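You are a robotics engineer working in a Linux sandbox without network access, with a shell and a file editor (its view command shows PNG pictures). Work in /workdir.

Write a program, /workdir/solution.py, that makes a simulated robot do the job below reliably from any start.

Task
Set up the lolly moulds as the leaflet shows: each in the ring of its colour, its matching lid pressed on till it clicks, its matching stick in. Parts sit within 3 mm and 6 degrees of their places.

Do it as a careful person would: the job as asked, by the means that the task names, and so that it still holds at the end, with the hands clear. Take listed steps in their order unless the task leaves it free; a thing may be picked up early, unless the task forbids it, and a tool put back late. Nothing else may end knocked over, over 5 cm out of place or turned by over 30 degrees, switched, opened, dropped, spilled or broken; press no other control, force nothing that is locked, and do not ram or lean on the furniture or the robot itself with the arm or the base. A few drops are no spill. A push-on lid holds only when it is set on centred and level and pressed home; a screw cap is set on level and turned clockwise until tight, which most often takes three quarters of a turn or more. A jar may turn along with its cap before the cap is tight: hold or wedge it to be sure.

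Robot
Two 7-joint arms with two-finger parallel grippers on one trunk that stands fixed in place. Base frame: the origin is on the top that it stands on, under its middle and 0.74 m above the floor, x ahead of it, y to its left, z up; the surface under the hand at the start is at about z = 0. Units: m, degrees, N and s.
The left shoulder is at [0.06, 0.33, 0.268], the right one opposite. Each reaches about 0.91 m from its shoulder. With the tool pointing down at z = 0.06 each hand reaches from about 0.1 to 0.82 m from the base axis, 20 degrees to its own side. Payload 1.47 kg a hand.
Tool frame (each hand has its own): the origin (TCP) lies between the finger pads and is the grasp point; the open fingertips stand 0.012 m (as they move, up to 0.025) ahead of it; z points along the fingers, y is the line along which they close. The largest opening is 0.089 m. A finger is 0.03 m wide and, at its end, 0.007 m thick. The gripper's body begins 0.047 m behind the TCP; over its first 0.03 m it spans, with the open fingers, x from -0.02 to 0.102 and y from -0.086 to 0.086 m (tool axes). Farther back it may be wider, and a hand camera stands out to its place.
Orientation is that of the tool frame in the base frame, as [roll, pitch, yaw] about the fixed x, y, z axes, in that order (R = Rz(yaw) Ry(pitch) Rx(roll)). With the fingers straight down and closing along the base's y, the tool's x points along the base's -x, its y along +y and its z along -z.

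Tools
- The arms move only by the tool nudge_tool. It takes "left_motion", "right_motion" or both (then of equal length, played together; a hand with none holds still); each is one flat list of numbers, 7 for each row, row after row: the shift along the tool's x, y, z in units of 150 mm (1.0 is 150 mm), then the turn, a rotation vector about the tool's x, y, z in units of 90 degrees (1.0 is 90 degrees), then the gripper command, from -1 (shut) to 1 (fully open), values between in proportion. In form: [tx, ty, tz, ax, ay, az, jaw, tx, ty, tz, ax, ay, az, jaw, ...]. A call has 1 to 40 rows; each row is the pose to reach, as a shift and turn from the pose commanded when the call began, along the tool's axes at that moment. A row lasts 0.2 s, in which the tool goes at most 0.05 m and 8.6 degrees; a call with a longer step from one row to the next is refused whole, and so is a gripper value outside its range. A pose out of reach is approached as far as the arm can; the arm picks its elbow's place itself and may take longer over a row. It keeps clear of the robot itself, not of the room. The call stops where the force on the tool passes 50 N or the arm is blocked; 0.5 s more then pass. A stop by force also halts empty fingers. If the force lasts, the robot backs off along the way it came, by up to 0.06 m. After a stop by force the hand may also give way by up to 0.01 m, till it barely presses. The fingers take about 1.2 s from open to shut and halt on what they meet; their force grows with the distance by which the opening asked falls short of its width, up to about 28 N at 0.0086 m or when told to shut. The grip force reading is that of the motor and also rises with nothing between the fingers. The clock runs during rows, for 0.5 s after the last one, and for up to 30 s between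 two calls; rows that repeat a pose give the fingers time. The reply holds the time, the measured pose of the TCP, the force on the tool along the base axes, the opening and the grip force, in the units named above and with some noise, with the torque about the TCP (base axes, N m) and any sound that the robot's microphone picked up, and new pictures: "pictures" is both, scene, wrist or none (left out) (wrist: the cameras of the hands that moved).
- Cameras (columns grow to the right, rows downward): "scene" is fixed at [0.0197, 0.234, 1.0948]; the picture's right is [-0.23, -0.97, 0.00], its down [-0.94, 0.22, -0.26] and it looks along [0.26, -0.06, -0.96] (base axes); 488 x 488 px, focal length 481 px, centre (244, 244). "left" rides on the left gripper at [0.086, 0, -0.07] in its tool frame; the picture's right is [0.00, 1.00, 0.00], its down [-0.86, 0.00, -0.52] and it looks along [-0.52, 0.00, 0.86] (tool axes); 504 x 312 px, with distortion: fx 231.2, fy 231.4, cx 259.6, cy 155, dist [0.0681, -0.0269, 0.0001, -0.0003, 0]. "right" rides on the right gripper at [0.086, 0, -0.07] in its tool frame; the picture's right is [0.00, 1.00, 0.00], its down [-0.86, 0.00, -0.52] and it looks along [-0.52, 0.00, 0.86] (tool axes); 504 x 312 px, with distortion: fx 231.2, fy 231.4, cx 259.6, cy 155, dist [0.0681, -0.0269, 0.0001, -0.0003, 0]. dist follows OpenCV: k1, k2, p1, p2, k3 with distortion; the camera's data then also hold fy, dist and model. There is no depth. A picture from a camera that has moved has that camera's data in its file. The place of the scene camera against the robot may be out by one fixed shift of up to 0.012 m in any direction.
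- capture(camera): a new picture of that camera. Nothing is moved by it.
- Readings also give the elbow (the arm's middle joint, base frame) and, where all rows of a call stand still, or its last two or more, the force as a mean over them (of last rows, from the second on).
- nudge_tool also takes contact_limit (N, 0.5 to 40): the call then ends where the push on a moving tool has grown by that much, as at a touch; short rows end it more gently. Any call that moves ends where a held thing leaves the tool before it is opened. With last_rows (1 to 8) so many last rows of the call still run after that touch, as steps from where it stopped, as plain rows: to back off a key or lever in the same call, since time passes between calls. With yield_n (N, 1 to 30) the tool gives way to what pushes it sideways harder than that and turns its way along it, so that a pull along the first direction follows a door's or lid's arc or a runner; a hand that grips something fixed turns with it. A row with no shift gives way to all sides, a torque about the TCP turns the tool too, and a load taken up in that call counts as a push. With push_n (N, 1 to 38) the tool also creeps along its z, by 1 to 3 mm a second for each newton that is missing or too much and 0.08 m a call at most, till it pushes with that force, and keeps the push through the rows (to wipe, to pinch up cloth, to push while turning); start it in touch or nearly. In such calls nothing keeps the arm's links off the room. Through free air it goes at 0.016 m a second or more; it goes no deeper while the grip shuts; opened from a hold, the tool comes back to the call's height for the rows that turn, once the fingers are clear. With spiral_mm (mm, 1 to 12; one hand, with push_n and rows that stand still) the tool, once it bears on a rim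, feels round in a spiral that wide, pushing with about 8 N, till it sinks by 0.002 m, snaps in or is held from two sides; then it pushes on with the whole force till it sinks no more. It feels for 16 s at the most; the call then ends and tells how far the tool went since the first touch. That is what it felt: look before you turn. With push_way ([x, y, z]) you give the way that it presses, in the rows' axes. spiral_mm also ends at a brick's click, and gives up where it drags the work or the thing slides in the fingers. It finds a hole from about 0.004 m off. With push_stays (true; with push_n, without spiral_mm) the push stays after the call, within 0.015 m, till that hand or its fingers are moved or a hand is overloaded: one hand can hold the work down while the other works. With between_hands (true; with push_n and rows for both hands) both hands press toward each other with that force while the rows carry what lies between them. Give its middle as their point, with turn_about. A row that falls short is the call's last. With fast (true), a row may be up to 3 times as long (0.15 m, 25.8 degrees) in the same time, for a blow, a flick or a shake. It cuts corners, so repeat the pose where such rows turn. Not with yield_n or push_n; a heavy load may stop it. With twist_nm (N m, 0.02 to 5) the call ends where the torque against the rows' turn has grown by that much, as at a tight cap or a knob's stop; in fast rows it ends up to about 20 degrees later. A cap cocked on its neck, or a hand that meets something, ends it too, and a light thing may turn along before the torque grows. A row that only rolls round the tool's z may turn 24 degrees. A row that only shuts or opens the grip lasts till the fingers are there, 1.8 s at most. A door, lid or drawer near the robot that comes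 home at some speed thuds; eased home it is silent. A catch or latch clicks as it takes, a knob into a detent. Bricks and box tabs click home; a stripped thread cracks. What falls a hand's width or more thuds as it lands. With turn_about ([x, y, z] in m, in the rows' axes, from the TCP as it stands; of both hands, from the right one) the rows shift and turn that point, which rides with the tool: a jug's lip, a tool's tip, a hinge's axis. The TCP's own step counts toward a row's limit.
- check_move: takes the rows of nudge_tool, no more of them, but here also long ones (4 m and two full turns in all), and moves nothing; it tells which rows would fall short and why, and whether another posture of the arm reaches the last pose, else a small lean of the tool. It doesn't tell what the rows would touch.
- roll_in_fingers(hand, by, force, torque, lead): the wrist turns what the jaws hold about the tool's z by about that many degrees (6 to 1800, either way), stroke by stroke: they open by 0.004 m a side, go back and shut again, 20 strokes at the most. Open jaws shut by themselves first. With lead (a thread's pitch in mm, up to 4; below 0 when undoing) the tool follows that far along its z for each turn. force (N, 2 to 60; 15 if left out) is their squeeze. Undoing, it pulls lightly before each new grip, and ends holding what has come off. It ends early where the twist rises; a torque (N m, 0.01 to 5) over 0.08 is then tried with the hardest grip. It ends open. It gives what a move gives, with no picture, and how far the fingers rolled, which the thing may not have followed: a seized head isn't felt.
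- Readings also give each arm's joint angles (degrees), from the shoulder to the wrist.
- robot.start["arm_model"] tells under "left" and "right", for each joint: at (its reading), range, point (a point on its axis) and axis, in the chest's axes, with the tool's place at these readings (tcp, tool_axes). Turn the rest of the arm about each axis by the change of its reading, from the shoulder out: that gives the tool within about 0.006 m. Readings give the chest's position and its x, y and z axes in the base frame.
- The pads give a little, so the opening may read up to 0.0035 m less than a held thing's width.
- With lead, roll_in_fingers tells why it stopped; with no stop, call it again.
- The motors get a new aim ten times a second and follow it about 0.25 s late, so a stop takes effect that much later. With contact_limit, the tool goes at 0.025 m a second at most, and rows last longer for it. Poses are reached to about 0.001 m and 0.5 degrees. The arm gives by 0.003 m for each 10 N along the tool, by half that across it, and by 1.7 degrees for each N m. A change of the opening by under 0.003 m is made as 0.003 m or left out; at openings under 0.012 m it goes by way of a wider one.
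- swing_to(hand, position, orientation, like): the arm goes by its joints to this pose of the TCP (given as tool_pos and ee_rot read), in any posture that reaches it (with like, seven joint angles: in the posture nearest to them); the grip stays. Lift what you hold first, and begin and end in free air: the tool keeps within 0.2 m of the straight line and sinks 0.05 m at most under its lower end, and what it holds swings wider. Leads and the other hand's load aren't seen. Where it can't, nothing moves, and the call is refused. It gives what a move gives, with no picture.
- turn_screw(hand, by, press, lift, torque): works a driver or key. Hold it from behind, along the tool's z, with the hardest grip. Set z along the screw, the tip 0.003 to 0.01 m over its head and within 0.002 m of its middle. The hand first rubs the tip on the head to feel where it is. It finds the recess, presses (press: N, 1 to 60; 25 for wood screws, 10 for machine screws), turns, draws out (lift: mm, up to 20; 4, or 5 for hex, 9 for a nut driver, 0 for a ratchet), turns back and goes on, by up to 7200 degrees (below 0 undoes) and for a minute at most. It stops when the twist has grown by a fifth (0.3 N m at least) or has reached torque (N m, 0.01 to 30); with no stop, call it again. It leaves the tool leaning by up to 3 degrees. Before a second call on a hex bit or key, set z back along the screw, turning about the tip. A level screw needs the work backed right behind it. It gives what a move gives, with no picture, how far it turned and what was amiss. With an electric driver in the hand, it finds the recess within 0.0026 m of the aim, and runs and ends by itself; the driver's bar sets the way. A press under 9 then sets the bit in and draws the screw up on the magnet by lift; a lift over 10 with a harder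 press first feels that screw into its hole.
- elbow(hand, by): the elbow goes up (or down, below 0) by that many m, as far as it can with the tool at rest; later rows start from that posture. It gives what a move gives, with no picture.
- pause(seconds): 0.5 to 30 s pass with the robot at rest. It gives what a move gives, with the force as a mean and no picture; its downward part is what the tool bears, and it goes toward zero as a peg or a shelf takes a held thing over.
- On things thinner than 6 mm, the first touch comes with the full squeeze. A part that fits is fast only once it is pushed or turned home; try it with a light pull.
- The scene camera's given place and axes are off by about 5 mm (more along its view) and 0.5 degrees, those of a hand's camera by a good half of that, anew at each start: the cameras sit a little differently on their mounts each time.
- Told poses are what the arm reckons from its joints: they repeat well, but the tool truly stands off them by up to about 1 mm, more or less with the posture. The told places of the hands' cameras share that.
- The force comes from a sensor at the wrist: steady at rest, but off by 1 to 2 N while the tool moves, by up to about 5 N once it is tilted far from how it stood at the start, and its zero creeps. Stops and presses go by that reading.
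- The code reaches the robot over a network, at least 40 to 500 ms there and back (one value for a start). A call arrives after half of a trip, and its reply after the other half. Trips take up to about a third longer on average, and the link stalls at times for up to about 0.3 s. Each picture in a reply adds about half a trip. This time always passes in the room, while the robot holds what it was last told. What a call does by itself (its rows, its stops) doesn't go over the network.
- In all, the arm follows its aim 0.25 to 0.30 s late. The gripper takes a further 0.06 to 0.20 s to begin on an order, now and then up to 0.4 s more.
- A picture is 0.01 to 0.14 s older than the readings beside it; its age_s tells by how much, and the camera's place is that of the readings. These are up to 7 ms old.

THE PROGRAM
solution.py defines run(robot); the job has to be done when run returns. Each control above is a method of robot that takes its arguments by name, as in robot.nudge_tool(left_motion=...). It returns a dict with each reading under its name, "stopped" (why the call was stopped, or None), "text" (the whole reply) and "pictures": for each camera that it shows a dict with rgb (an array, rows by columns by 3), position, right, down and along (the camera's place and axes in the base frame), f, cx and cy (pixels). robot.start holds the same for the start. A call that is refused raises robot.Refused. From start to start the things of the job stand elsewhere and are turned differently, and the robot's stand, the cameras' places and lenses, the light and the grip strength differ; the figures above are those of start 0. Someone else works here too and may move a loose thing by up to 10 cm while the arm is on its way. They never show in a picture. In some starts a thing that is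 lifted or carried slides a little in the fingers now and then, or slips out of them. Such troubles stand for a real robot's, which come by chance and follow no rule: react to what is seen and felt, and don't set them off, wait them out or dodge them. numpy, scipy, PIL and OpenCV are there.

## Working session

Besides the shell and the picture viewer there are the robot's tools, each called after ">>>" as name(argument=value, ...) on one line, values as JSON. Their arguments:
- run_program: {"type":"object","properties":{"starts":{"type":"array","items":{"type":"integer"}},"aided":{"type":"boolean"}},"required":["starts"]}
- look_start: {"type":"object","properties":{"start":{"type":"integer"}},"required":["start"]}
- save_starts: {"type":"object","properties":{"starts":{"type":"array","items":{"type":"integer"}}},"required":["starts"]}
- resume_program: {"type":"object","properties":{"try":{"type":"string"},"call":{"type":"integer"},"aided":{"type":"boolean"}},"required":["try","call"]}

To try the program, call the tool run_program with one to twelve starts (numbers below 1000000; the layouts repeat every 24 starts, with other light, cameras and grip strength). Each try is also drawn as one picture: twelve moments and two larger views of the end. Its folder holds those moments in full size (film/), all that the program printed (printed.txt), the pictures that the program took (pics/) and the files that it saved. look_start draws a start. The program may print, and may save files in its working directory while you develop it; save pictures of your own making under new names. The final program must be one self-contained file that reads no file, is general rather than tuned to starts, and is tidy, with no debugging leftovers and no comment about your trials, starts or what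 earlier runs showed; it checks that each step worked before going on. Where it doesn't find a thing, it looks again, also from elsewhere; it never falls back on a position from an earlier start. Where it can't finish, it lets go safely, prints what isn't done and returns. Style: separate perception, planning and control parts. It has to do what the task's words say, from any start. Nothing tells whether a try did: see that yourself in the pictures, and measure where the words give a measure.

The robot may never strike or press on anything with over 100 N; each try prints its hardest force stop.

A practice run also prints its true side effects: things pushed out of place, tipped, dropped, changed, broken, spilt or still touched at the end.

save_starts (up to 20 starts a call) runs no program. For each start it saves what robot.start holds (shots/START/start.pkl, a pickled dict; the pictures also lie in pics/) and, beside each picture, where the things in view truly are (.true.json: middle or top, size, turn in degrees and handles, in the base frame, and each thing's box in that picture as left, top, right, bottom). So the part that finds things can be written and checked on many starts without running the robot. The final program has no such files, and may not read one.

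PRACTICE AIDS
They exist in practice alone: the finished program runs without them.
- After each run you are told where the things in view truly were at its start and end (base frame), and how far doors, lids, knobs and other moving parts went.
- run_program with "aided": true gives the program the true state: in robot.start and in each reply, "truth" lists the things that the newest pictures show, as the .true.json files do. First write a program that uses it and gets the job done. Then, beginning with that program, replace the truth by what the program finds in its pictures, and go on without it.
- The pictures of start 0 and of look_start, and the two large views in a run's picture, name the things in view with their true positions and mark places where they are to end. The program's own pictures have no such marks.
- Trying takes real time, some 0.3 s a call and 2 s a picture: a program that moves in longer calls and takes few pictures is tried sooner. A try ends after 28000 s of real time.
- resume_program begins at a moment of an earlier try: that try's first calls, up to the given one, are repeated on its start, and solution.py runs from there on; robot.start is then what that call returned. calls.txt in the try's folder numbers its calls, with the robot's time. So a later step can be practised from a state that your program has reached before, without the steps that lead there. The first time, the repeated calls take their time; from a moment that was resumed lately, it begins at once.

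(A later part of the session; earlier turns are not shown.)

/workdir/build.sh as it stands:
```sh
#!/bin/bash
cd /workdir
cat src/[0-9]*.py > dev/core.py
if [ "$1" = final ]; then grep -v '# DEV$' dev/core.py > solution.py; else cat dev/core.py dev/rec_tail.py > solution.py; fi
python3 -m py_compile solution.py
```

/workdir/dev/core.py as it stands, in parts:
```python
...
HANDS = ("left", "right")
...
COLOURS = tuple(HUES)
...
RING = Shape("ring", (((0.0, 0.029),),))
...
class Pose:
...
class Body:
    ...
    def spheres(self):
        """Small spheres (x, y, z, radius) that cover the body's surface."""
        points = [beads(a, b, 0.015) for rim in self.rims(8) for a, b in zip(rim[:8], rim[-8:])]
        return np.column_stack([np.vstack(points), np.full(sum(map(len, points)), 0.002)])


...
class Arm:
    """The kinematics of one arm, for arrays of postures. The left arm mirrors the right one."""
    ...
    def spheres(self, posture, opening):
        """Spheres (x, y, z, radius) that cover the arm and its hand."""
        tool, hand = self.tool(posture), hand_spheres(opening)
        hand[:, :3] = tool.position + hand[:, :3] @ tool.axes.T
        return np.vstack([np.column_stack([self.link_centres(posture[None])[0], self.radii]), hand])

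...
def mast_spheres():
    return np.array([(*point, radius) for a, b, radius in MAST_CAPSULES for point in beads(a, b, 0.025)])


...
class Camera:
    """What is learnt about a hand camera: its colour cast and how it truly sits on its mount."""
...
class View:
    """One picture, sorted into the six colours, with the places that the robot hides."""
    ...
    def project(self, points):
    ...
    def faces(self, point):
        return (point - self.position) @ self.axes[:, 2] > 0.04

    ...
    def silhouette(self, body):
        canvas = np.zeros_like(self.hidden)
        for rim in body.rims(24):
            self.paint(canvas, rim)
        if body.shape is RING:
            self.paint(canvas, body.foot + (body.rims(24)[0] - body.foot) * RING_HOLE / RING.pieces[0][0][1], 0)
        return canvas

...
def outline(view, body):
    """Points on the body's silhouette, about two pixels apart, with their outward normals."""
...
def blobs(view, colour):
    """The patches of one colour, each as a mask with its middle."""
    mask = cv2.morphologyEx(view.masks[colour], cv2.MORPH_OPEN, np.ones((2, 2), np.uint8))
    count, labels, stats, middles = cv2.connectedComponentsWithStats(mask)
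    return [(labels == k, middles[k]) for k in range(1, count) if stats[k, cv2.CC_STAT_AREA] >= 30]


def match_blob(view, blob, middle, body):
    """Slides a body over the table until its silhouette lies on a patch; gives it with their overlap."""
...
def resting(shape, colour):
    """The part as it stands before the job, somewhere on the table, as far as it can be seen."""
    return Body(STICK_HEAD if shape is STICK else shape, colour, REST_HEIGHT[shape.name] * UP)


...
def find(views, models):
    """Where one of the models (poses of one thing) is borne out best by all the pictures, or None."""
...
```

```bash
cd /workdir; cat src/30_planning.py src/40_control.py src/50_job.py dev/rec_tail.py dev/truth.py dev/mont.py dev/grid.py
```

```text
# ======================================================================================
# Planning: clear postures, strokes and routes
# ======================================================================================

PARK = np.radians([70, 0, -60, 60, 0, 120, 0])
JOINT_LEVERS = np.array([0.6, 0.6, 0.4, 0.45, 0.25, 0.25, 0.12])
JOINT_COSTS = np.array([0.3, 0.3, 0.3, 0.3, 0.3, 0.3, 0.12])
ROBOT_MARGIN = 0.008
ROOM_MARGIN = 0.012
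LEAST_GAP = 0.002
ROUTE_GAP = 0.014
BACK_WALL = 0.76

# A stroke is a straight or bent way of the tool between a work pose and a pose over it.
Stroke = namedtuple("Stroke", "cost hand work top posture choice")


def box_distance(points, frame, half):
    outside = np.abs((points - frame.position) @ frame.axes) - half
    return np.linalg.norm(np.maximum(outside, 0), axis=-1) + np.minimum(outside.max(-1), 0)


def body_distance(points, body):
    """The distance to a body whose pieces are taken as cylinders."""
    along = (points - body.foot) @ body.axis
    across = np.sqrt(np.maximum(((points - body.foot) ** 2).sum(-1) - along ** 2, 0))
    gaps = [np.maximum(across - max(radius for _, radius in piece),
                       np.maximum(piece[0][0] - along, along - piece[-1][0])) for piece in body.shape.pieces]
    return np.min(gaps, 0)


def sphere_gaps(centres, radii, others, other_radii):
    """For each row of spheres, the least gap to the other spheres."""
    squares = ((centres ** 2).sum(-1)[..., None] + (others ** 2).sum(-1)[..., None, :]
               - 2 * centres @ np.swapaxes(others, -1, -2))
    return (np.sqrt(np.maximum(squares, 0)) - radii[:, None] - other_radii).min((-1, -2))


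def furniture(world):
    """The stand and the stick holder as boxes: a frame and half sizes."""
    boxes = []
    if world.rings:
        frame = row_frame([ring.foot for ring in world.rings.values()])
        boxes.append((frame, STAND_SIZE * [0.5, 0.5, 1]))
    if len(world.slots) > 1:
        frame = row_frame(list(world.slots.values()))
        boxes.append((frame, np.array([HOLDER_SIZE[0] / 2, HOLDER_RAIL / 2, HOLDER_SIZE[2]])))
        boxes.append((frame, np.array([HOLDER_SIZE[0] / 2, HOLDER_SIZE[1] / 2, 0.012])))
    return boxes


class Space:
    """The room as one arm meets it, with a given opening of its hand and perhaps a load."""

    def __init__(self, world, hand, arm, other_arm, opening, load=None, skip=()):
        self.world, self.hand, self.arm = world, hand, arm
        self.robot = np.vstack([other_arm, mast_spheres()])
        self.gripper = hand_spheres(opening)
        self.laden = self.gripper if load is None else np.vstack([self.gripper, load.spheres()])
        self.boxes = furniture(world)
        self.bodies = [body for key, body in world.parts.items() if key not in skip]

    def thing_distance(self, points):
        """The distance from points to the table and the things on it."""
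        distance = np.minimum(points[..., 2], 0.12)
        low = points[..., 2] < 0.22
        if low.any():
            gaps = [box_distance(points[low], *box) for box in self.boxes]
            gaps += [body_distance(points[low], body) for body in self.bodies]
            distance[low] = np.min(gaps + [distance[low]], 0)
        return distance

    def room_distance(self, points):
        x, y, z = np.moveaxis(points, -1, 0)
        front, right_end, left_end = self.world.leaflet
        leaflet = np.max([(front + LEAFLET_LEAN * z - x) / np.hypot(1, LEAFLET_LEAN), right_end - y, y - left_end,
                          z - LEAFLET_SIZE[2]], 0)
        return np.min([leaflet, y - self.world.wall, BACK_WALL - x], 0)

    def _gaps(self, centres, radii):
        plate = box_distance(centres, Pose(MAST_PLATE[0], np.eye(3)), MAST_PLATE[1])
        return np.min([(self.thing_distance(centres) - radii).min(-1),
                       (self.room_distance(centres) - radii).min(-1) - ROOM_MARGIN,
                       (plate - radii).min(-1) - ROBOT_MARGIN,
                       sphere_gaps(centres, radii, self.robot[:, :3], self.robot[:, 3]) - ROBOT_MARGIN], 0)

    def hand_gaps(self, positions, axes, laden=False):
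        spheres = self.laden if laden else self.gripper
        return self._gaps(positions[:, None] + spheres[:, :3] @ axes.transpose(0, 2, 1), spheres[:, 3])

    def arm_gaps(self, postures):
        """How far the arm's links stay from the room, and its far links and hand from its near ones."""
        arm = self.arm
        centres = arm.link_centres(postures)
        positions, axes = arm.tools(postures)
        hand = positions[:, None] + self.gripper[:, :3] @ axes.transpose(0, 2, 1)
        moving, near, far = arm.links > 1, arm.links < 3, arm.links > 4
        return np.min([self._gaps(centres[:, moving], arm.radii[moving]),
                       sphere_gaps(centres[:, far], arm.radii[far], centres[:, near], arm.radii[near]) - ROBOT_MARGIN,
                       sphere_gaps(hand, self.gripper[:, 3], centres[:, ~far], arm.radii[~far]) - ROBOT_MARGIN], 0)

    def gaps(self, postures):
        return np.minimum(self.arm_gaps(postures), self.hand_gaps(*self.arm.tools(postures), laden=True))

    def posture_costs(self, postures, present):
        """Favours an upright elbow, a straight wrist, room in the joints and little travel."""
        swivel = np.abs(postures[:, 2] * np.sin(postures[:, 1])) + 0.5 * np.abs(postures[:, 4])
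        cramped = np.maximum(0, 1 - self.arm.room_in_joints(postures) / np.radians(25)) ** 2
        return swivel + 2 * cramped + 0.5 * np.abs(postures - present) @ JOINT_COSTS

    def strokes(self, poses, ways, present, pose_costs=0.0):
        """The feasible strokes to some work poses, best first.

        For each pose, ways lists shifts from it, in order, up to the top of the stroke.
        """
        positions = np.array([pose.position for pose in poses])
        axes = np.array([pose.axes for pose in poses])
        ways = np.array(ways, float)
        corners = np.concatenate([np.zeros_like(ways[:, :1]), ways], 1)
        shifts = np.concatenate([np.linspace(a, b, 4)[1:] for a, b in
                                 zip(corners.transpose(1, 0, 2), ways.transpose(1, 0, 2))])
        hand_gaps = np.min([self.hand_gaps(positions + shift, axes) for shift in [0.0, *shifts]], 0)
        pose_costs = pose_costs + crowding(hand_gaps, 0.025)
        usable = np.flatnonzero(hand_gaps > LEAST_GAP)
        if not len(usable):
            return []
        postures, owners = self.arm.solutions(positions[usable], axes[usable])
        owners = usable[owners]
        costs = pose_costs[owners] + self.posture_costs(postures, present)
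        order = np.argsort(costs)
        found = []
        for batch in np.array_split(order, max(1, len(order) // 200)):
            if len(found) >= 30 or not len(batch):
                break
            gaps = self.arm_gaps(postures[batch])
            batch, gaps = batch[gaps > LEAST_GAP], gaps[gaps > LEAST_GAP]
            if not len(batch):
                continue
            rising, which = postures[batch], owners[batch]
            for shift in shifts:
                rising, missed = self.arm.follow(rising, positions[which] + shift[which], axes[which])
                sound = (missed < 5e-4) & (self.arm.room_in_joints(rising) > np.radians(3)) & (rising[:, 3] > 0.62)
                gaps = np.where(sound, np.minimum(gaps, self.arm_gaps(rising)), -1)
            found += [Stroke(costs[k] + crowding(gap, 0.03), self.hand, poses[owner],
                             poses[owner].shifted(ways[owner, -1]), posture, owner)
                      for k, gap, owner, posture in zip(batch, gaps, which, rising) if gap > LEAST_GAP]
        return sorted(found, key=lambda stroke: stroke.cost)

    def route(self, start, goal):
        """Postures that lead from one posture to another by clear joint moves, or None."""
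        nodes = np.array([start, goal])
        node_gaps = self.gaps(nodes)
        if self._clear(start, goal, node_gaps):
            return [goal]
        vias = self._vias(start, goal)
        via_gaps = self.gaps(vias)
        keep = via_gaps > min(ROUTE_GAP, node_gaps.max())
        nodes, node_gaps = np.vstack([nodes, vias[keep]]), np.append(node_gaps, via_gaps[keep])
        lengths = np.linalg.norm((nodes[:, None] - nodes) * JOINT_LEVERS, axis=2) + 0.15
        queue, reached = [(0.0, 0.0, 0, ())], set()
        for _ in range(2500):
            if not queue:
                break
            _, gone, node, trail = heapq.heappop(queue)
            if node in reached or trail and not self._clear(nodes[trail[-1]], nodes[node],
                                                            node_gaps[[trail[-1], node]]):
                continue
            if node == 1:
                return [nodes[k] for k in trail[1:]] + [goal]
            reached.add(node)
            for other in set(range(len(nodes))) - reached:
                so_far = gone + lengths[node, other]
                heapq.heappush(queue, (so_far + (other != 1) * lengths[other, 1], so_far, other, trail + (node,)))
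        return None

    def _clear(self, start, goal, end_gaps):
        """Whether a joint move keeps its distance; near an end it may be as close as that end is."""
        length = np.abs(goal - start) @ JOINT_LEVERS
        shares = np.linspace(0, 1, int(length / 0.025) + 3)[1:-1]
        needed = np.min([np.full(len(shares), ROUTE_GAP), end_gaps[0] - 0.001 + 0.05 * shares * length,
                         end_gaps[1] - 0.001 + 0.05 * (1 - shares) * length], 0)
        postures = start + shares[:, None] * (goal - start)
        return all((self.gaps(postures[k::3]) >= needed[k::3]).all() for k in range(min(3, len(shares))))

    def _vias(self, start, goal):
        """Postures near the direct move, with the hand raised or drawn aside, and some over the table."""
        shares = np.array([0, 0.25, 0.5, 0.75, 1])
        offsets = np.array([(0, 0, 0.04), (0, 0, 0.1), (0, 0, 0.22), (0.08, 0, 0.03), (0.16, 0, 0.1), (0.3, 0, 0.12),
                            (-0.1, 0, 0.08), (0.05, 0.12, 0.08), (0.05, -0.12, 0.08)])
        postures = np.repeat(start + shares[:, None] * (goal - start), len(offsets), 0)
        positions, axes = self.arm.tools(postures)
        postures, _ = self.arm.follow(postures, positions + np.tile(offsets, (len(shares), 1)), axes, rounds=8)
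        general = np.radians([(heading + twist, lean, -twist, bend, 0, 180 - lean - bend, 0)
                              for heading in (-45, 15, 60) for twist in (0, 45) for lean, bend in ((0, 90), (-15, 125))])
        general[:, 6] = (start[6] + goal[6]) / 2
        postures = np.vstack([postures, general, PARK])
        return postures[self.arm.room_in_joints(postures) > np.radians(2)]

    def pieces(self, start, goal):
        """Splits a joint move until the tool keeps near the straight line of each piece."""
        shares = np.linspace(0, 1, 9)[:, None]
        positions = self.arm.tools(start + shares * (goal - start))[0]
        astray = np.linalg.norm(positions - positions[0] - shares * (positions[-1] - positions[0]), axis=1).max()
        if astray < 0.1 and positions[:, 2].min() > positions[[0, -1], 2].min() - 0.03:
            return [goal]
        middle = (start + goal) / 2
        return self.pieces(start, middle) + self.pieces(middle, goal)


def crowding(gaps, wanted):
    return 3 * np.clip(1 - gaps / wanted, 0, None) ** 2


def downward(heading):
    """Tool axes with the fingers straight down and the camera looking toward the heading."""
    return about(2, heading) @ np.diag([-1.0, 1.0, -1.0])


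HEADINGS = np.radians(np.arange(0, 360, 15))


# ======================================================================================
# Control: the robot's calls
# ======================================================================================

ROW_SHIFT, ROW_TURN = 0.15, np.pi / 2
STEP_SHIFT, STEP_TURN = 0.035, np.radians(7.5)


class Setback(Exception):
    """A step did not go as planned; the job takes stock and tries again."""


class Control:
    """Sends moves and keeps the latest readings, and what each hand was last told."""

    def __init__(self, robot):
        self.robot = robot
        self.reading = robot.start
        self.aims = {hand: self.tool(hand) for hand in HANDS}
        self.jaws = {hand: FULL_OPENING for hand in HANDS}

    def tool(self, hand):
        return Pose(np.array(self.reading[hand + "_tool_pos"], float),
                    Rotation.from_euler("xyz", self.reading[hand + "_ee_rot"], degrees=True).as_matrix())

    def posture(self, hand):
        return np.radians(self.reading[hand + "_joint angles"])

    def opening(self, hand):
        return self.reading[hand + "_gripper_width"]

    def stopped(self):
        return self.reading["stopped"]

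    def heard(self, *sounds):
        return any(sound in str(self.reading.get("heard", "")) for sound in sounds)

    def picture(self, hand):
        """The hand camera's picture that came with the last reply, else a new one."""
        if hand not in self.reading["pictures"]:
            reply = self.robot.capture(camera=hand)
            self.reading = {**self.reading, **reply}
        return self.reading["pictures"][hand]

    def swing(self, hand, pose, posture):
        """A joint move; False if it was refused."""
        angles = Rotation.from_matrix(pose.axes).as_euler("xyz", degrees=True)
        try:
            self.reading = self.robot.swing_to(hand=hand, position=pose.position.tolist(),
                                               orientation=angles.tolist(), like=np.degrees(posture).tolist())
        except self.robot.Refused:
            return False
        self.aims[hand] = self.tool(hand) if self.stopped() else pose
        return True

    def glide(self, hand, *poses, opening=None, look=False, **options):
        """Moves the tool in straight lines through some poses; True if it got to the last."""
        start = self.aims[hand]
        rows = [np.zeros(6)]
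        for pose in poses:
            row = np.append((pose.position - start.position) @ start.axes,
                            Rotation.from_matrix(start.axes.T @ pose.axes).as_rotvec())
            change = row - rows[-1]
            count = int(max(np.linalg.norm(change[:3]) / STEP_SHIFT, np.linalg.norm(change[3:]) / STEP_TURN)) + 1
            rows += list(np.linspace(rows[-1], row, count + 1)[1:])
        self._nudge(hand, rows[1:] + rows[-1:] * look, opening, look, options)
        arrived = not self.stopped() and np.linalg.norm(self.tool(hand).position - poses[-1].position) < 0.004
        self.aims[hand] = poses[-1] if arrived else self.tool(hand)
        return arrived

    def grip(self, hand, opening):
        """Drives the fingers to an opening, waits for them and gives the opening that they came to."""
        self._nudge(hand, [np.zeros(6)], opening, False, {})
        return self.opening(hand)

    def push(self, hand, force, **options):
        """Presses downward with that force, from a touch."""
        way = self.aims[hand].axes.T @ -UP
        if way[2] < 0.99:
            options["push_way"] = way.tolist()
        self._nudge(hand, [np.zeros(6)] * 5, None, False, {"push_n": force, **options})
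        self.aims[hand] = self.tool(hand)

    def _nudge(self, hand, rows, opening, look, options):
        if opening is not None:
            self.jaws[hand] = opening
        jaw = np.clip(2 * self.jaws[hand] / FULL_OPENING - 1, -1, 1)
        motion = [float(value) for row in rows for value in (*row[:3] / ROW_SHIFT, *row[3:] / ROW_TURN, jaw)]
        if look:
            options = {**options, "pictures": "wrist"}
        try:
            self.reading = self.robot.nudge_tool(**{hand + "_motion": motion}, **options)
        except self.robot.Refused as refusal:
            raise Setback(f"a move was refused: {refusal}")


# ======================================================================================
# The job
# ======================================================================================

LOOK_ROUND = np.radians([-120, 0, 120])


def other(hand):
    return HANDS[1 - HANDS.index(hand)]


class Job:
    def __init__(self, robot):
        self.control = Control(robot)
        start = robot.start
        self.arms = {hand: Arm(hand, start["arm_model"][hand], start["chest position"]) for hand in HANDS}
        self.cameras = {hand: Camera(start["pictures"][hand]) for hand in HANDS}
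        self.world = World()
        self.load = None
        self.views = []
        spheres = self.arm_spheres("right")
        self.world.wall = min(self.world.wall, (spheres[:, 1] - spheres[:, 3]).min() - 0.005)

    # ---- moving and looking ----

    def arm_spheres(self, hand):
        return self.arms[hand].spheres(self.control.posture(hand), self.control.opening(hand))

    def space(self, hand, opening=None, load=None, skip=(), idle=None):
        """The room for one hand, with the other arm as it stands or in the posture `idle`."""
        others = (self.arm_spheres(other(hand)) if idle is None
                  else self.arms[other(hand)].spheres(idle, FULL_OPENING))
        opening = self.control.opening(hand) if opening is None else opening
        return Space(self.world, hand, self.arms[hand], others, opening, load, skip)

    def travel(self, hand, goal):
        """Takes the arm to a posture; False if there is no way."""
        space = self.space(hand, load=self.load)
        route = space.route(self.control.posture(hand), goal)
        if route is None:
            return False
        for waypoint in route:
            if np.abs(waypoint - self.control.posture(hand)).max() < 0.01:
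                continue
            for posture in space.pieces(self.control.posture(hand), waypoint):
                if not self.control.swing(hand, self.arms[hand].tool(posture), posture):
                    return False
                if self.control.stopped():
                    raise Setback(self.control.stopped())
        return True

    def look(self, hand):
        picture = self.control.picture(hand)
        own = self.arm_spheres(hand)[:np.sum(self.arms[hand].links < 5)]
        view = View(picture, self.cameras[hand], self.control.tool(hand), self.control.opening(hand),
                    np.vstack([own, self.arm_spheres(other(hand)), mast_spheres()]))
        self.views.append(view)
        return view

    def look_round(self, hand, places):
        """Takes three pictures, turning the wrist between them, at the first place with room for it."""
        space, present = self.space(hand), self.control.posture(hand)
        for place in places:
            poses = [Pose(np.array(place), downward(heading)) for heading in HEADINGS]
            for stroke in space.strokes(poses, np.zeros((len(poses), 1, 3)), present)[:10]:
                postures = np.tile(stroke.posture, (len(LOOK_ROUND), 1))
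                postures[:, 6] = LOOK_ROUND * (-1 if present[6] > 0 else 1)
                if space.gaps(postures).min() > ROUTE_GAP and self.travel(hand, postures[0]):
                    return [self.look(hand) for posture in postures if self.travel(hand, posture)]
        return []

    def survey(self):
        for hand, y in (("right", -0.2), ("left", 0.22)):
            self.look_round(hand, [(x, y, 0.3) for x in (0.34, 0.38, 0.42)])
        rings = stand_rings([find(self.views, [resting(RING, colour)]) for colour in COLOURS])
        print('rings', rings is not None)
        if rings is None: return
        middle = np.mean([ring.foot for ring in rings], 0)
        for hand in HANDS:
            print('park', self.travel(other(hand), PARK))
            away = unit((middle - self.arms[hand].shoulder) * [1, 1, 0])
            places = [middle + 0.18 * UP + reach * way for reach in (0, 0.04, 0.08, 0.12) for way in (away, np.eye(3)[0])]
            views = self.look_round(hand, places)
            rings = calibrate(self.cameras[hand], views, rings)
            c = self.cameras[hand]
            print(hand, len(views), c.calibrated, (c.shift*1000).round(1), np.degrees(c.twist).round(2), (np.mean([r.foot for r in rings],0)*1000).round(1))


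def run(robot):
    Job(robot).survey()


# ---- development recorder ----
import pickle as _pickle, traceback as _tb, time as _time
_run = run
class _Rec:
    def __init__(s, r):
        s._r = r; s.start = r.start; s.Refused = r.Refused; s.log = [('start', {}, r.start)]
        s.f = open('calls.log', 'w'); s.n = 0; s.t = _time.process_time()
    def __getattr__(s, name):
        def call(**k):
            s.n += 1; cpu = _time.process_time() - s.t
            hand = k.get('hand') or k.get('camera') or ('left' if 'left_motion' in k else 'right')
            o = {a: (b if 'motion' not in a else len(b) // 7) for a, b in k.items() if a not in ('hand', 'like', 'orientation', 'position')}
            try:
                r = getattr(s._r, name)(**k)
            except s.Refused as e:
                s.log.append((name, k, 'REFUSED ' + str(e))); print('REFUSED', name, k.get('position'), k.get('like'), e); s.t = _time.process_time(); raise
            s.log.append((name, k, r))
            ex = {a: b for a, b in r.items() if not a.startswith(('left_', 'right_', 'chest', 'time', 'text', 'pictures', 'truth', 'stopped')) and 'allow' not in a}
            dq = ''
            if 'like' in k and not r['stopped']:
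                d = np.abs(np.array(k['like']) - r[hand + '_joint angles']).max()
                if d > 3: dq = ' LIKE-OFF %s %s' % (np.round(k['like']), r[hand + '_joint angles']); print(dq)
            st = (r.get('stopped') or '').replace('the force on the tool changed by as much as was asked', 'TOUCH').split('; the commanded')[0]
            print(s.n, r.get('time'), 'cpu%.1f' % cpu, name[:5], hand, o, r.get(hand + '_tool_pos'), r.get(hand + '_gripper_width'), r.get(hand + '_ft_force'), st, ex or '', dq, file=s.f, flush=True)
            if (st and 'TOUCH' not in st) or any(a != 'heard' or b != 'snap' for a, b in ex.items() if 'so far' not in a and 'first touch' not in a): print('  NOTE call', s.n, r.get('time'), st, ex)
            s.t = _time.process_time()
            return r
        return call
def run(robot):
    global REC
    REC = r = _Rec(robot)
    try:
        _run(r)
    except Exception:
        _tb.print_exc(); print(_tb.format_exc())
    finally:
        _pickle.dump(r.log, open('log.pkl', 'wb'))
import json, pickle, numpy as np
def T(s):
    d={}
    for c in ('scene','left','right'):
        for t in json.load(open(f'/workdir/shots/{s}/pics/000_{c}.true.json'))['things']:
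            d[t['name']]=t
    return d
if __name__=='__main__':
  names=set()
  for s in range(24):
    d=T(s); names|=set(d)
    st=pickle.load(open(f'/workdir/shots/{s}/start.pkl','rb'))
    f=lambda n: ('%d,%d'%(d[n]['centre'][0]*1000,d[n]['centre'][1]*1000)) if n in d else '-'
    C='red orange yellow green blue purple'.split()
    print(s,'stand',f('lolly stand'),d.get('lolly stand',{}).get('yaw'),'L',st['left_tool_pos'],'R',st['right_tool_pos'], st['chest position'])
    print('   M',*[f(c+' lolly mould') for c in C],'| L',*[f(c+' mould lid') for c in C],'| S',*[f(c+' lolly stick') for c in C])
  print(names)
  import collections
  sz=collections.Counter()
  for s in range(24):
    for n,t in T(s).items(): sz[(n.split(' ',1)[1],tuple(t['size']),tuple(t['foot_top_z']))]+=1
  print(sz)
import pickle, numpy as np, cv2
from PIL import Image
def L(s): return pickle.load(open(f'/workdir/shots/{s}/start.pkl','rb'))
if __name__=='__main__':
  for k in range(4):
    ims=[L(s)['pictures']['scene']['rgb'] for s in range(k*6,k*6+6)]
    m=np.vstack([np.hstack(ims[:3]),np.hstack(ims[3:])])
    Image.fromarray(m).save(f'/workdir/dev/m{k}.png')
  im=L(0)['pictures']['scene']['rgb']
  Image.fromarray(im).resize((1464,1464),Image.LANCZOS).save('/workdir/dev/s0.png')
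import sys, numpy as np
from PIL import Image, ImageDraw
def grid(files,out,cols=3,scale=1.0):
    ims=[Image.open(f).convert('RGB') for f in files]
    w=int(max(i.width for i in ims)*scale); h=int(max(i.height for i in ims)*scale)
    rows=(len(ims)+cols-1)//cols
    m=Image.new('RGB',(w*cols,h*rows))
    for k,(i,f) in enumerate(zip(ims,files)):
        i=i.resize((int(i.width*scale),int(i.height*scale)),Image.LANCZOS)
        ImageDraw.Draw(i).text((3,3),f.split('/')[-1],fill=(255,0,255))
        m.paste(i,((k%cols)*w,(k//cols)*h))
    m.save(out)
if __name__=='__main__':
    grid(sys.argv[4:],sys.argv[1],int(sys.argv[2]),float(sys.argv[3]))
```

```bash
cd /workdir; sed -i "s/'pictures', 'truth', 'stopped'))/'pictures', 'truth', 'stopped', 'taken', 'head pan'))/" dev/rec_tail.py
cat > dev/replay.py <<'EOF'
import pickle, sys, numpy as np, cv2
sys.path.insert(0,'/workdir/dev')
from core import *
import core
def load(run):
    return pickle.load(open(f'/workdir/runs/{run}/log.pkl','rb'))
def views_of(log, cams=None):
    start=log[0][2]
    arms={h:Arm(h,start['arm_model'][h],start['chest position']) for h in HANDS}
    cams=cams or {h:Camera(start['pictures'][h]) for h in HANDS}
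    rd=dict(start); out=[]
    for n,(name,k,r) in enumerate(log):
        if isinstance(r,str) or n==0: continue
        rd={**rd,**r}
        for h in HANDS:
            if h in r.get('pictures',{}):
                o=HANDS[1-HANDS.index(h)]
                sp=lambda h: arms[h].spheres(np.radians(rd[h+'_joint angles']),rd[h+'_gripper_width'])
                tool=Pose(np.array(rd[h+'_tool_pos']),Rotation.from_euler('xyz',rd[h+'_ee_rot'],degrees=True).as_matrix())
                v=View(r['pictures'][h],cams[h],tool,rd[h+'_gripper_width'],np.vstack([sp(h)[:np.sum(arms[h].links<5)],sp(o),mast_spheres()]))
                v.hand=h; v.call=n; v.raw=r['pictures'][h]['rgb']; v.truth=r.get('truth'); out.append(v)
    return out,cams
PAL={'red':(255,0,0),'orange':(255,140,0),'yellow':(255,255,0),'green':(0,220,0),'blue':(0,80,255),'purple':(200,0,255)}
def maskimg(v):
    im=(np.clip(v.rgb,0,255).mean(2,keepdims=True).repeat(3,2)*0.5).astype(np.uint8)
    for c,m in v.masks.items(): im[m>0]=PAL[c]
    im[v.hidden>0]=im[v.hidden>0]//2+np.array([0,50,50],np.uint8)
    return im
def draw(v,bodies,scale=1,col=(255,255,255),im=None):
    if im is None: im=cv2.resize(v.raw,None,fx=scale,fy=scale,interpolation=cv2.INTER_CUBIC)
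    for b in bodies:
        if b is None or not v.faces(b.middle): continue
        for p in v.project(outline(v,b)[0]):
            x,y=np.round((p+0.5)*scale-0.5).astype(int)
            if 0<=x<im.shape[1] and 0<=y<im.shape[0]: im[y,x]=col
    return im
def save(ims,name,cols=3):
    ims=list(ims)
    while len(ims)%cols: ims.append(np.zeros_like(ims[0]))
    cv2.imwrite('/workdir/dev/'+name,np.vstack([np.hstack(ims[i:i+cols]) for i in range(0,len(ims),cols)])[...,::-1])
EOF
./build.sh; cd dev; python3 -c "
from replay import *
vs,c=views_of(load('005_start0'))
save([v.raw for v in vs[:3]]+[maskimg(v) for v in vs[:3]]+[v.raw for v in vs[3:]]+[maskimg(v) for v in vs[3:]],'a.png')
for col in COLOURS:
    r=find(vs,[resting(RING,col)]); print(col, r and r.foot.round(3))
"
```

```text
red [0.296 0.256 0.041]
orange None
yellow None
green None
blue None
purple None
```

View /workdir/dev/a.png

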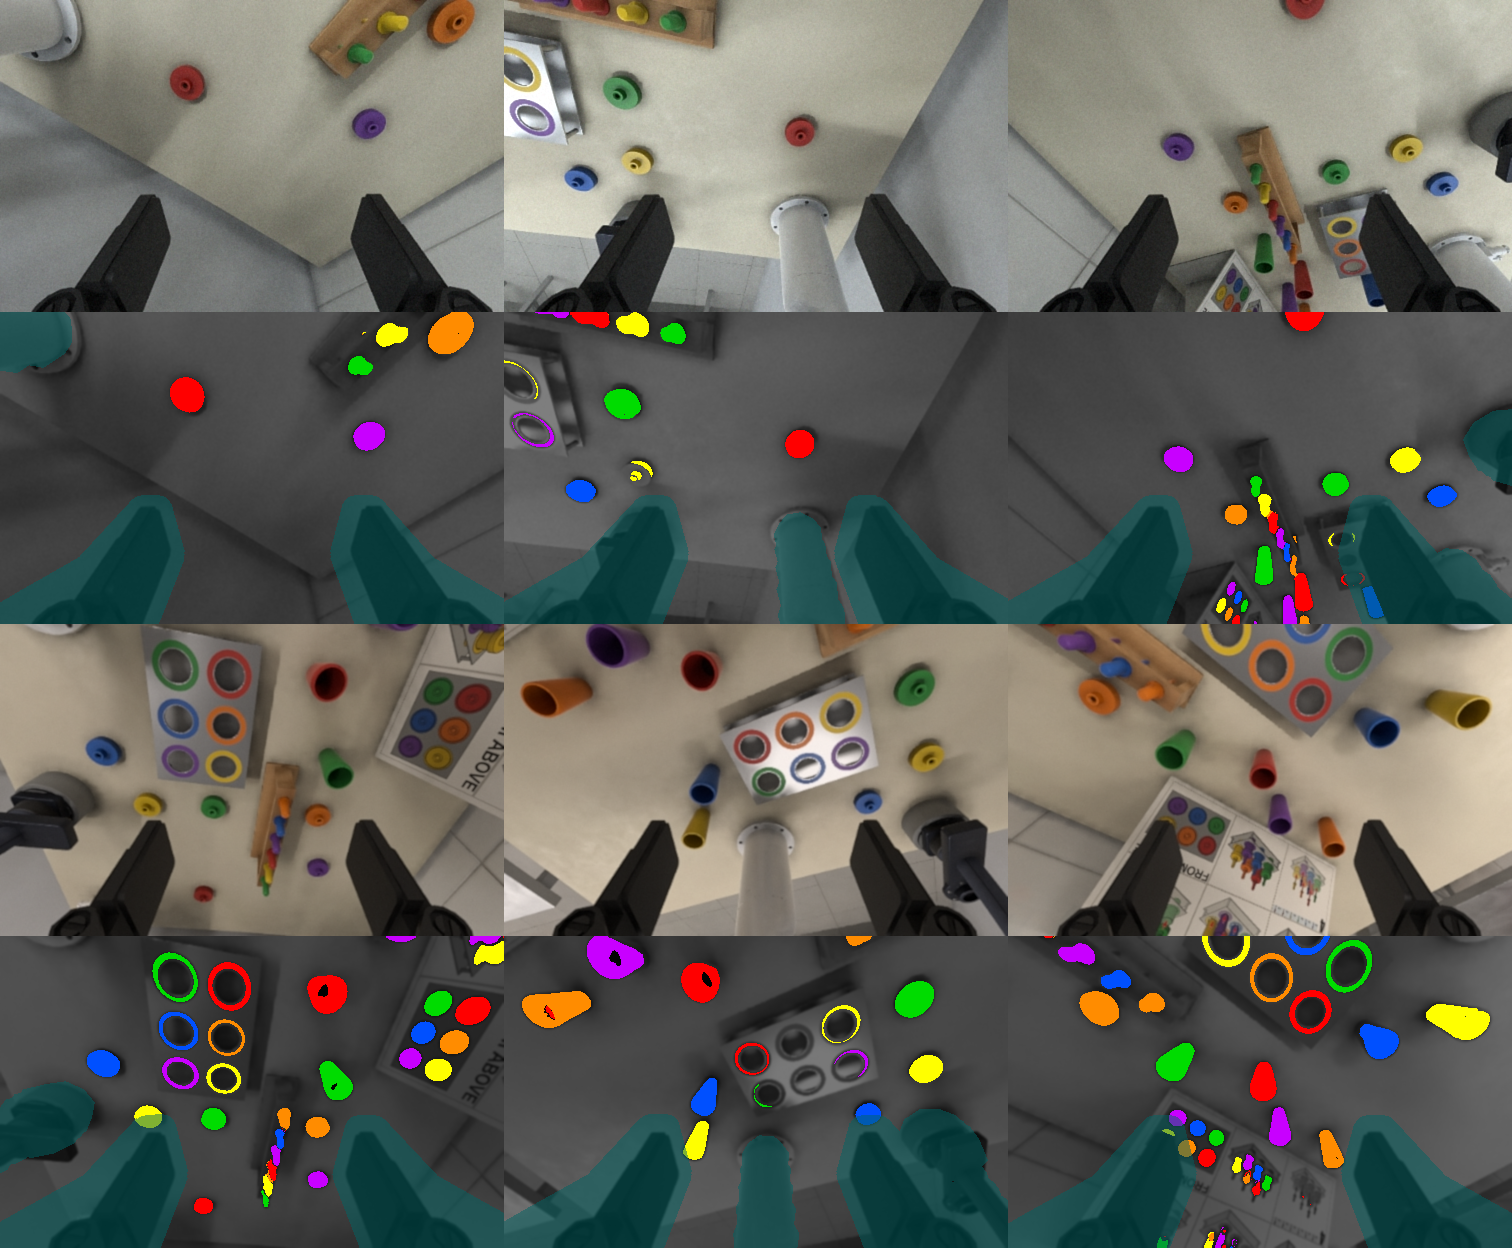

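```bash
cd /workdir/dev; python3 -c "
from replay import *
vs,c=views_of(load('005_start0'))
ims=[]
for vi in (3,5):
  v=vs[vi]; bs=[]
  for col in COLOURS:
    for blob,mid in blobs(v,col):
        b,o=match_blob(v,blob,mid,resting(RING,col))
        print(vi,col,mid.round(),blob.sum(),b.foot.round(3),round(o,2), (v.silhouette(b)>0).sum())
        if o>0: bs.append(b)
  ims.append(draw(v,bs,2))
save(ims,'a.png',1)
for t in vs[3].truth: print(t)
" | cut -c1-250
```

```text
3 red [230.  50.] 709 [0.296 0.256 0.041] 0.77 841
3 red [328.  58.] 1138 [0.424 0.264 0.041] 0.19 804
3 red [473.  75.] 766 [0.621 0.269 0.041] 0.02 757
3 red [273. 235.] 122 [ 0.411 -0.083  0.041] 0.07 209
3 red [204. 271.] 250 [ 0.273 -0.222  0.041] 0.2 152
3 orange [227. 101.] 332 [0.296 0.189 0.041] 0.55 599
3 orange [455. 107.] 552 [0.622 0.225 0.041] 0.0 612
3 orange [285. 182.] 221 [0.408 0.056 0.041] 0.01 325
3 orange [318. 192.] 397 [0.473 0.043 0.041] 0.08 297
3 yellow [490.  19.] 495 [0.614 0.351 0.041] 0.17 329
3 yellow [439. 134.] 484 [0.623 0.181 0.041] 0.02 511
3 yellow [224. 143.] 344 [0.297 0.12  0.041] 0.68 434
3 yellow [149. 181.] 487 [0.171 0.026 0.041] 0.0 346
3 yellow [268. 250.] 142 [ 0.409 -0.133  0.041] 0.1 178
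3 green [175.  40.] 612 [0.226 0.257 0.041] 0.59 910
3 green [439.  68.] 534 [0.571 0.271 0.041] 0.0 782
3 green [336. 146.] 864 [0.475 0.139 0.041] 0.2 438
3 green [214. 184.] 431 [0.284 0.035 0.041] 0.09 329
3 green [266. 264.] 68 [ 0.41  -0.181  0.041] 0.04 155
3 blue [179.  95.] 455 [0.229 0.188 0.041] 0.66 644
3 blue [424.  97.] 427 [0.572 0.232 0.041] 0.0 645
3 blue [104. 128.] 691 [0.115 0.119 0.041] 0.08 521
3 blue [280. 203.] 136 [0.41  0.006 0.041] 0.02 268
3 purple [401.   2.] 169 [0.489 0.335 0.041] 0.0 573
3 purple [485.   3.] 233 [0.583 0.37  0.041] 0.39 244
3 purple [411. 123.] 356 [0.573 0.193 0.041] 0.0 541
3 purple [181. 137.] 406 [0.229 0.12  0.041] 0.73 464
3 purple [276. 220.] 141 [ 0.41  -0.038  0.041] 0.06 242
3 purple [318. 244.] 268 [ 0.512 -0.097  0.041] 0.11 194
5 red [303.  76.] 667 [0.295 0.26  0.041] 0.84 715
5 red [256. 147.] 803 [0.423 0.277 0.041] 0.22 413
5 red [199. 222.] 249 [0.628 0.292 0.041] 0.05 225
5 red [249. 254.] 79 [0.645 0.43  0.041] 0.01 177
5 orange [264.  41.] 583 [0.295 0.191 0.041] 0.65 891
5 orange [92. 73.] 1038 [0.467 0.036 0.041] 0.1 766
5 orange [145.  68.] 397 [0.418 0.087 0.041] 0.0 785
5 orange [323. 215.] 625 [0.461 0.471 0.041] 0.0 248
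5 orange [179. 213.] 237 [0.627 0.248 0.041] 0.0 253
5 orange [239. 244.] 51 [0.63  0.392 0.041] 0.0 197
5 orange [204. 302.] 34 [0.866 0.449 0.041] 0.0 113
5 yellow [220.  17.] 487 [0.296 0.125 0.041] 0.5 583
5 yellow [452.  85.] 1599 [0.18  0.428 0.041] 0.0 714
5 yellow [162. 197.] 47 [0.611 0.203 0.041] 0.0 303
5 yellow [230. 230.] 114 [0.609 0.352 0.041] 0.01 220
5 yellow [201. 308.] 50 [0.912 0.469 0.041] 0.07 51
5 green [342.  30.] 749 [0.227 0.26  0.041] 0.77 963
5 green [168. 127.] 995 [0.478 0.149 0.041] 0.21 501
5 green [209. 202.] 191 [0.572 0.28  0.041] 0.0 279
5 green [259. 248.] 103 [0.615 0.434 0.041] 0.02 188
5 green [155. 308.] 73 [0.968 0.361 0.041] 0.0 81
5 blue [299.  11.] 362 [0.228 0.192 0.041] 0.5 441
5 blue [109.  45.] 421 [0.42  0.041 0.041] 0.0 917
5 blue [372. 106.] 980 [0.265 0.368 0.041] 0.2 606
5 blue [190. 193.] 204 [0.577 0.235 0.041] 0.01 302
5 blue [250. 237.] 105 [0.601 0.399 0.041] 0.01 206
5 purple [70. 19.] 562 [ 0.41  -0.012  0.041] 0.07 628
5 purple [272. 193.] 637 [0.479 0.358 0.041] 0.0 299
5 purple [170. 183.] 232 [0.589 0.198 0.041] 0.17 322
5 purple [241. 227.] 115 [0.588 0.365 0.041] 0.0 226
5 purple [213. 305.] 84 [0.868 0.477 0.041] 0.1 104
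{'name': 'lolly stand', 'centre': [0.26, 0.19, 0.021], 'size': [0.212, 0.144, 0.041], 'yaw': -90.0, 'tilt': 0, 'foot_top_z': [0.0, 0.041]}
{'name': 'red lolly mould', 'centre': [0.416, 0.27, 0.038], 'size': [0.042, 0.042, 0.075], 'yaw': 172.0, 'tilt': 0, 'foot_top_z': [0.0, 0.075]}
{'name': 'red lolly stick', 'centre': [0.395, -0.019, 0.064], 'size': [0.02, 0.02, 0.099], 'yaw': -90.0, 'tilt': 0, 'foot_top_z': [0.014, 0.113]}
{'name': 'orange lolly mould', 'centre': [0.458, 0.464, 0.038], 'size': [0.042, 0.042, 0.075], 'yaw': 90.0, 'tilt': 0, 'foot_top_z': [0.0, 0.075]}
{'name': 'orange lolly stick', 'centre': [0.395, 0.095, 0.064], 'size': [0.02, 0.02, 0.099], 'yaw': -90.0, 'tilt': 0, 'foot_top_z': [0.014, 0.113]}
{'name': 'yellow lolly mould', 'centre': [0.182, 0.42, 0.038], 'size': [0.042, 0.042, 0.075], 'yaw': 169.0, 'tilt': 0, 'foot_top_z': [0.0, 0.075]}
{'name': 'yellow lolly stick', 'centre': [0.395, -0.057, 0.064], 'size': [0.02, 0.02, 0.099], 'yaw': -90.0, 'tilt': 0, 'foot_top_z': [0.014, 0.113]}
{'name': 'green lolly mould', 'centre': [0.469, 0.146, 0.038], 'size': [0.042, 0.042, 0.075], 'yaw': 57.0, 'tilt': 0, 'foot_top_z': [0.0, 0.075]}
{'name': 'green lolly stick', 'centre': [0.395, -0.095, 0.064], 'size': [0.02, 0.02, 0.099], 'yaw': -90.0, 'tilt': 0, 'foot_top_z': [0.014, 0.113]}
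{'name': 'blue lolly mould', 'centre': [0.264, 0.354, 0.038], 'size': [0.042, 0.042, 0.075], 'yaw': 23.0, 'tilt': 0, 'foot_top_z': [0.0, 0.075]}
{'name': 'blue lolly stick', 'centre': [0.395, 0.057, 0.064], 'size': [0.02, 0.02, 0.099], 'yaw': -90.0, 'tilt': 0, 'foot_top_z': [0.014, 0.113]}
{'name': 'purple lolly mould', 'centre': [0.474, 0.35, 0.038], 'size': [0.042, 0.042, 0.075], 'yaw': 179.0, 'tilt': 0, 'foot_top_z': [0.0, 0.075]}
{'name': 'purple lolly stick', 'centre': [0.395, 0.019, 0.064], 'size': [0.02, 0.02, 0.099], 'yaw': -90.0, 'tilt': 0, 'foot_top_z': [0.014, 0.113]}
{'name': 'red mould lid', 'centre': [0.263, -0.275, 0.012], 'size': [0.05, 0.048, 0.024], 'yaw': 49.0, 'tilt': 0, 'foot_top_z': [0.0, 0.024]}
{'name': 'orange mould lid', 'centre': [0.486, 0.018, 0.012], 'size': [0.05, 0.048, 0.024], 'yaw': 37.0, 'tilt': 0, 'foot_top_z': [0.0, 0.024]}
{'name': 'yellow mould lid', 'centre': [0.151, -0.001, 0.012], 'size': [0.05, 0.048, 0.024], 'yaw': 118.0, 'tilt': 0, 'foot_top_z': [0.0, 0.024]}
```

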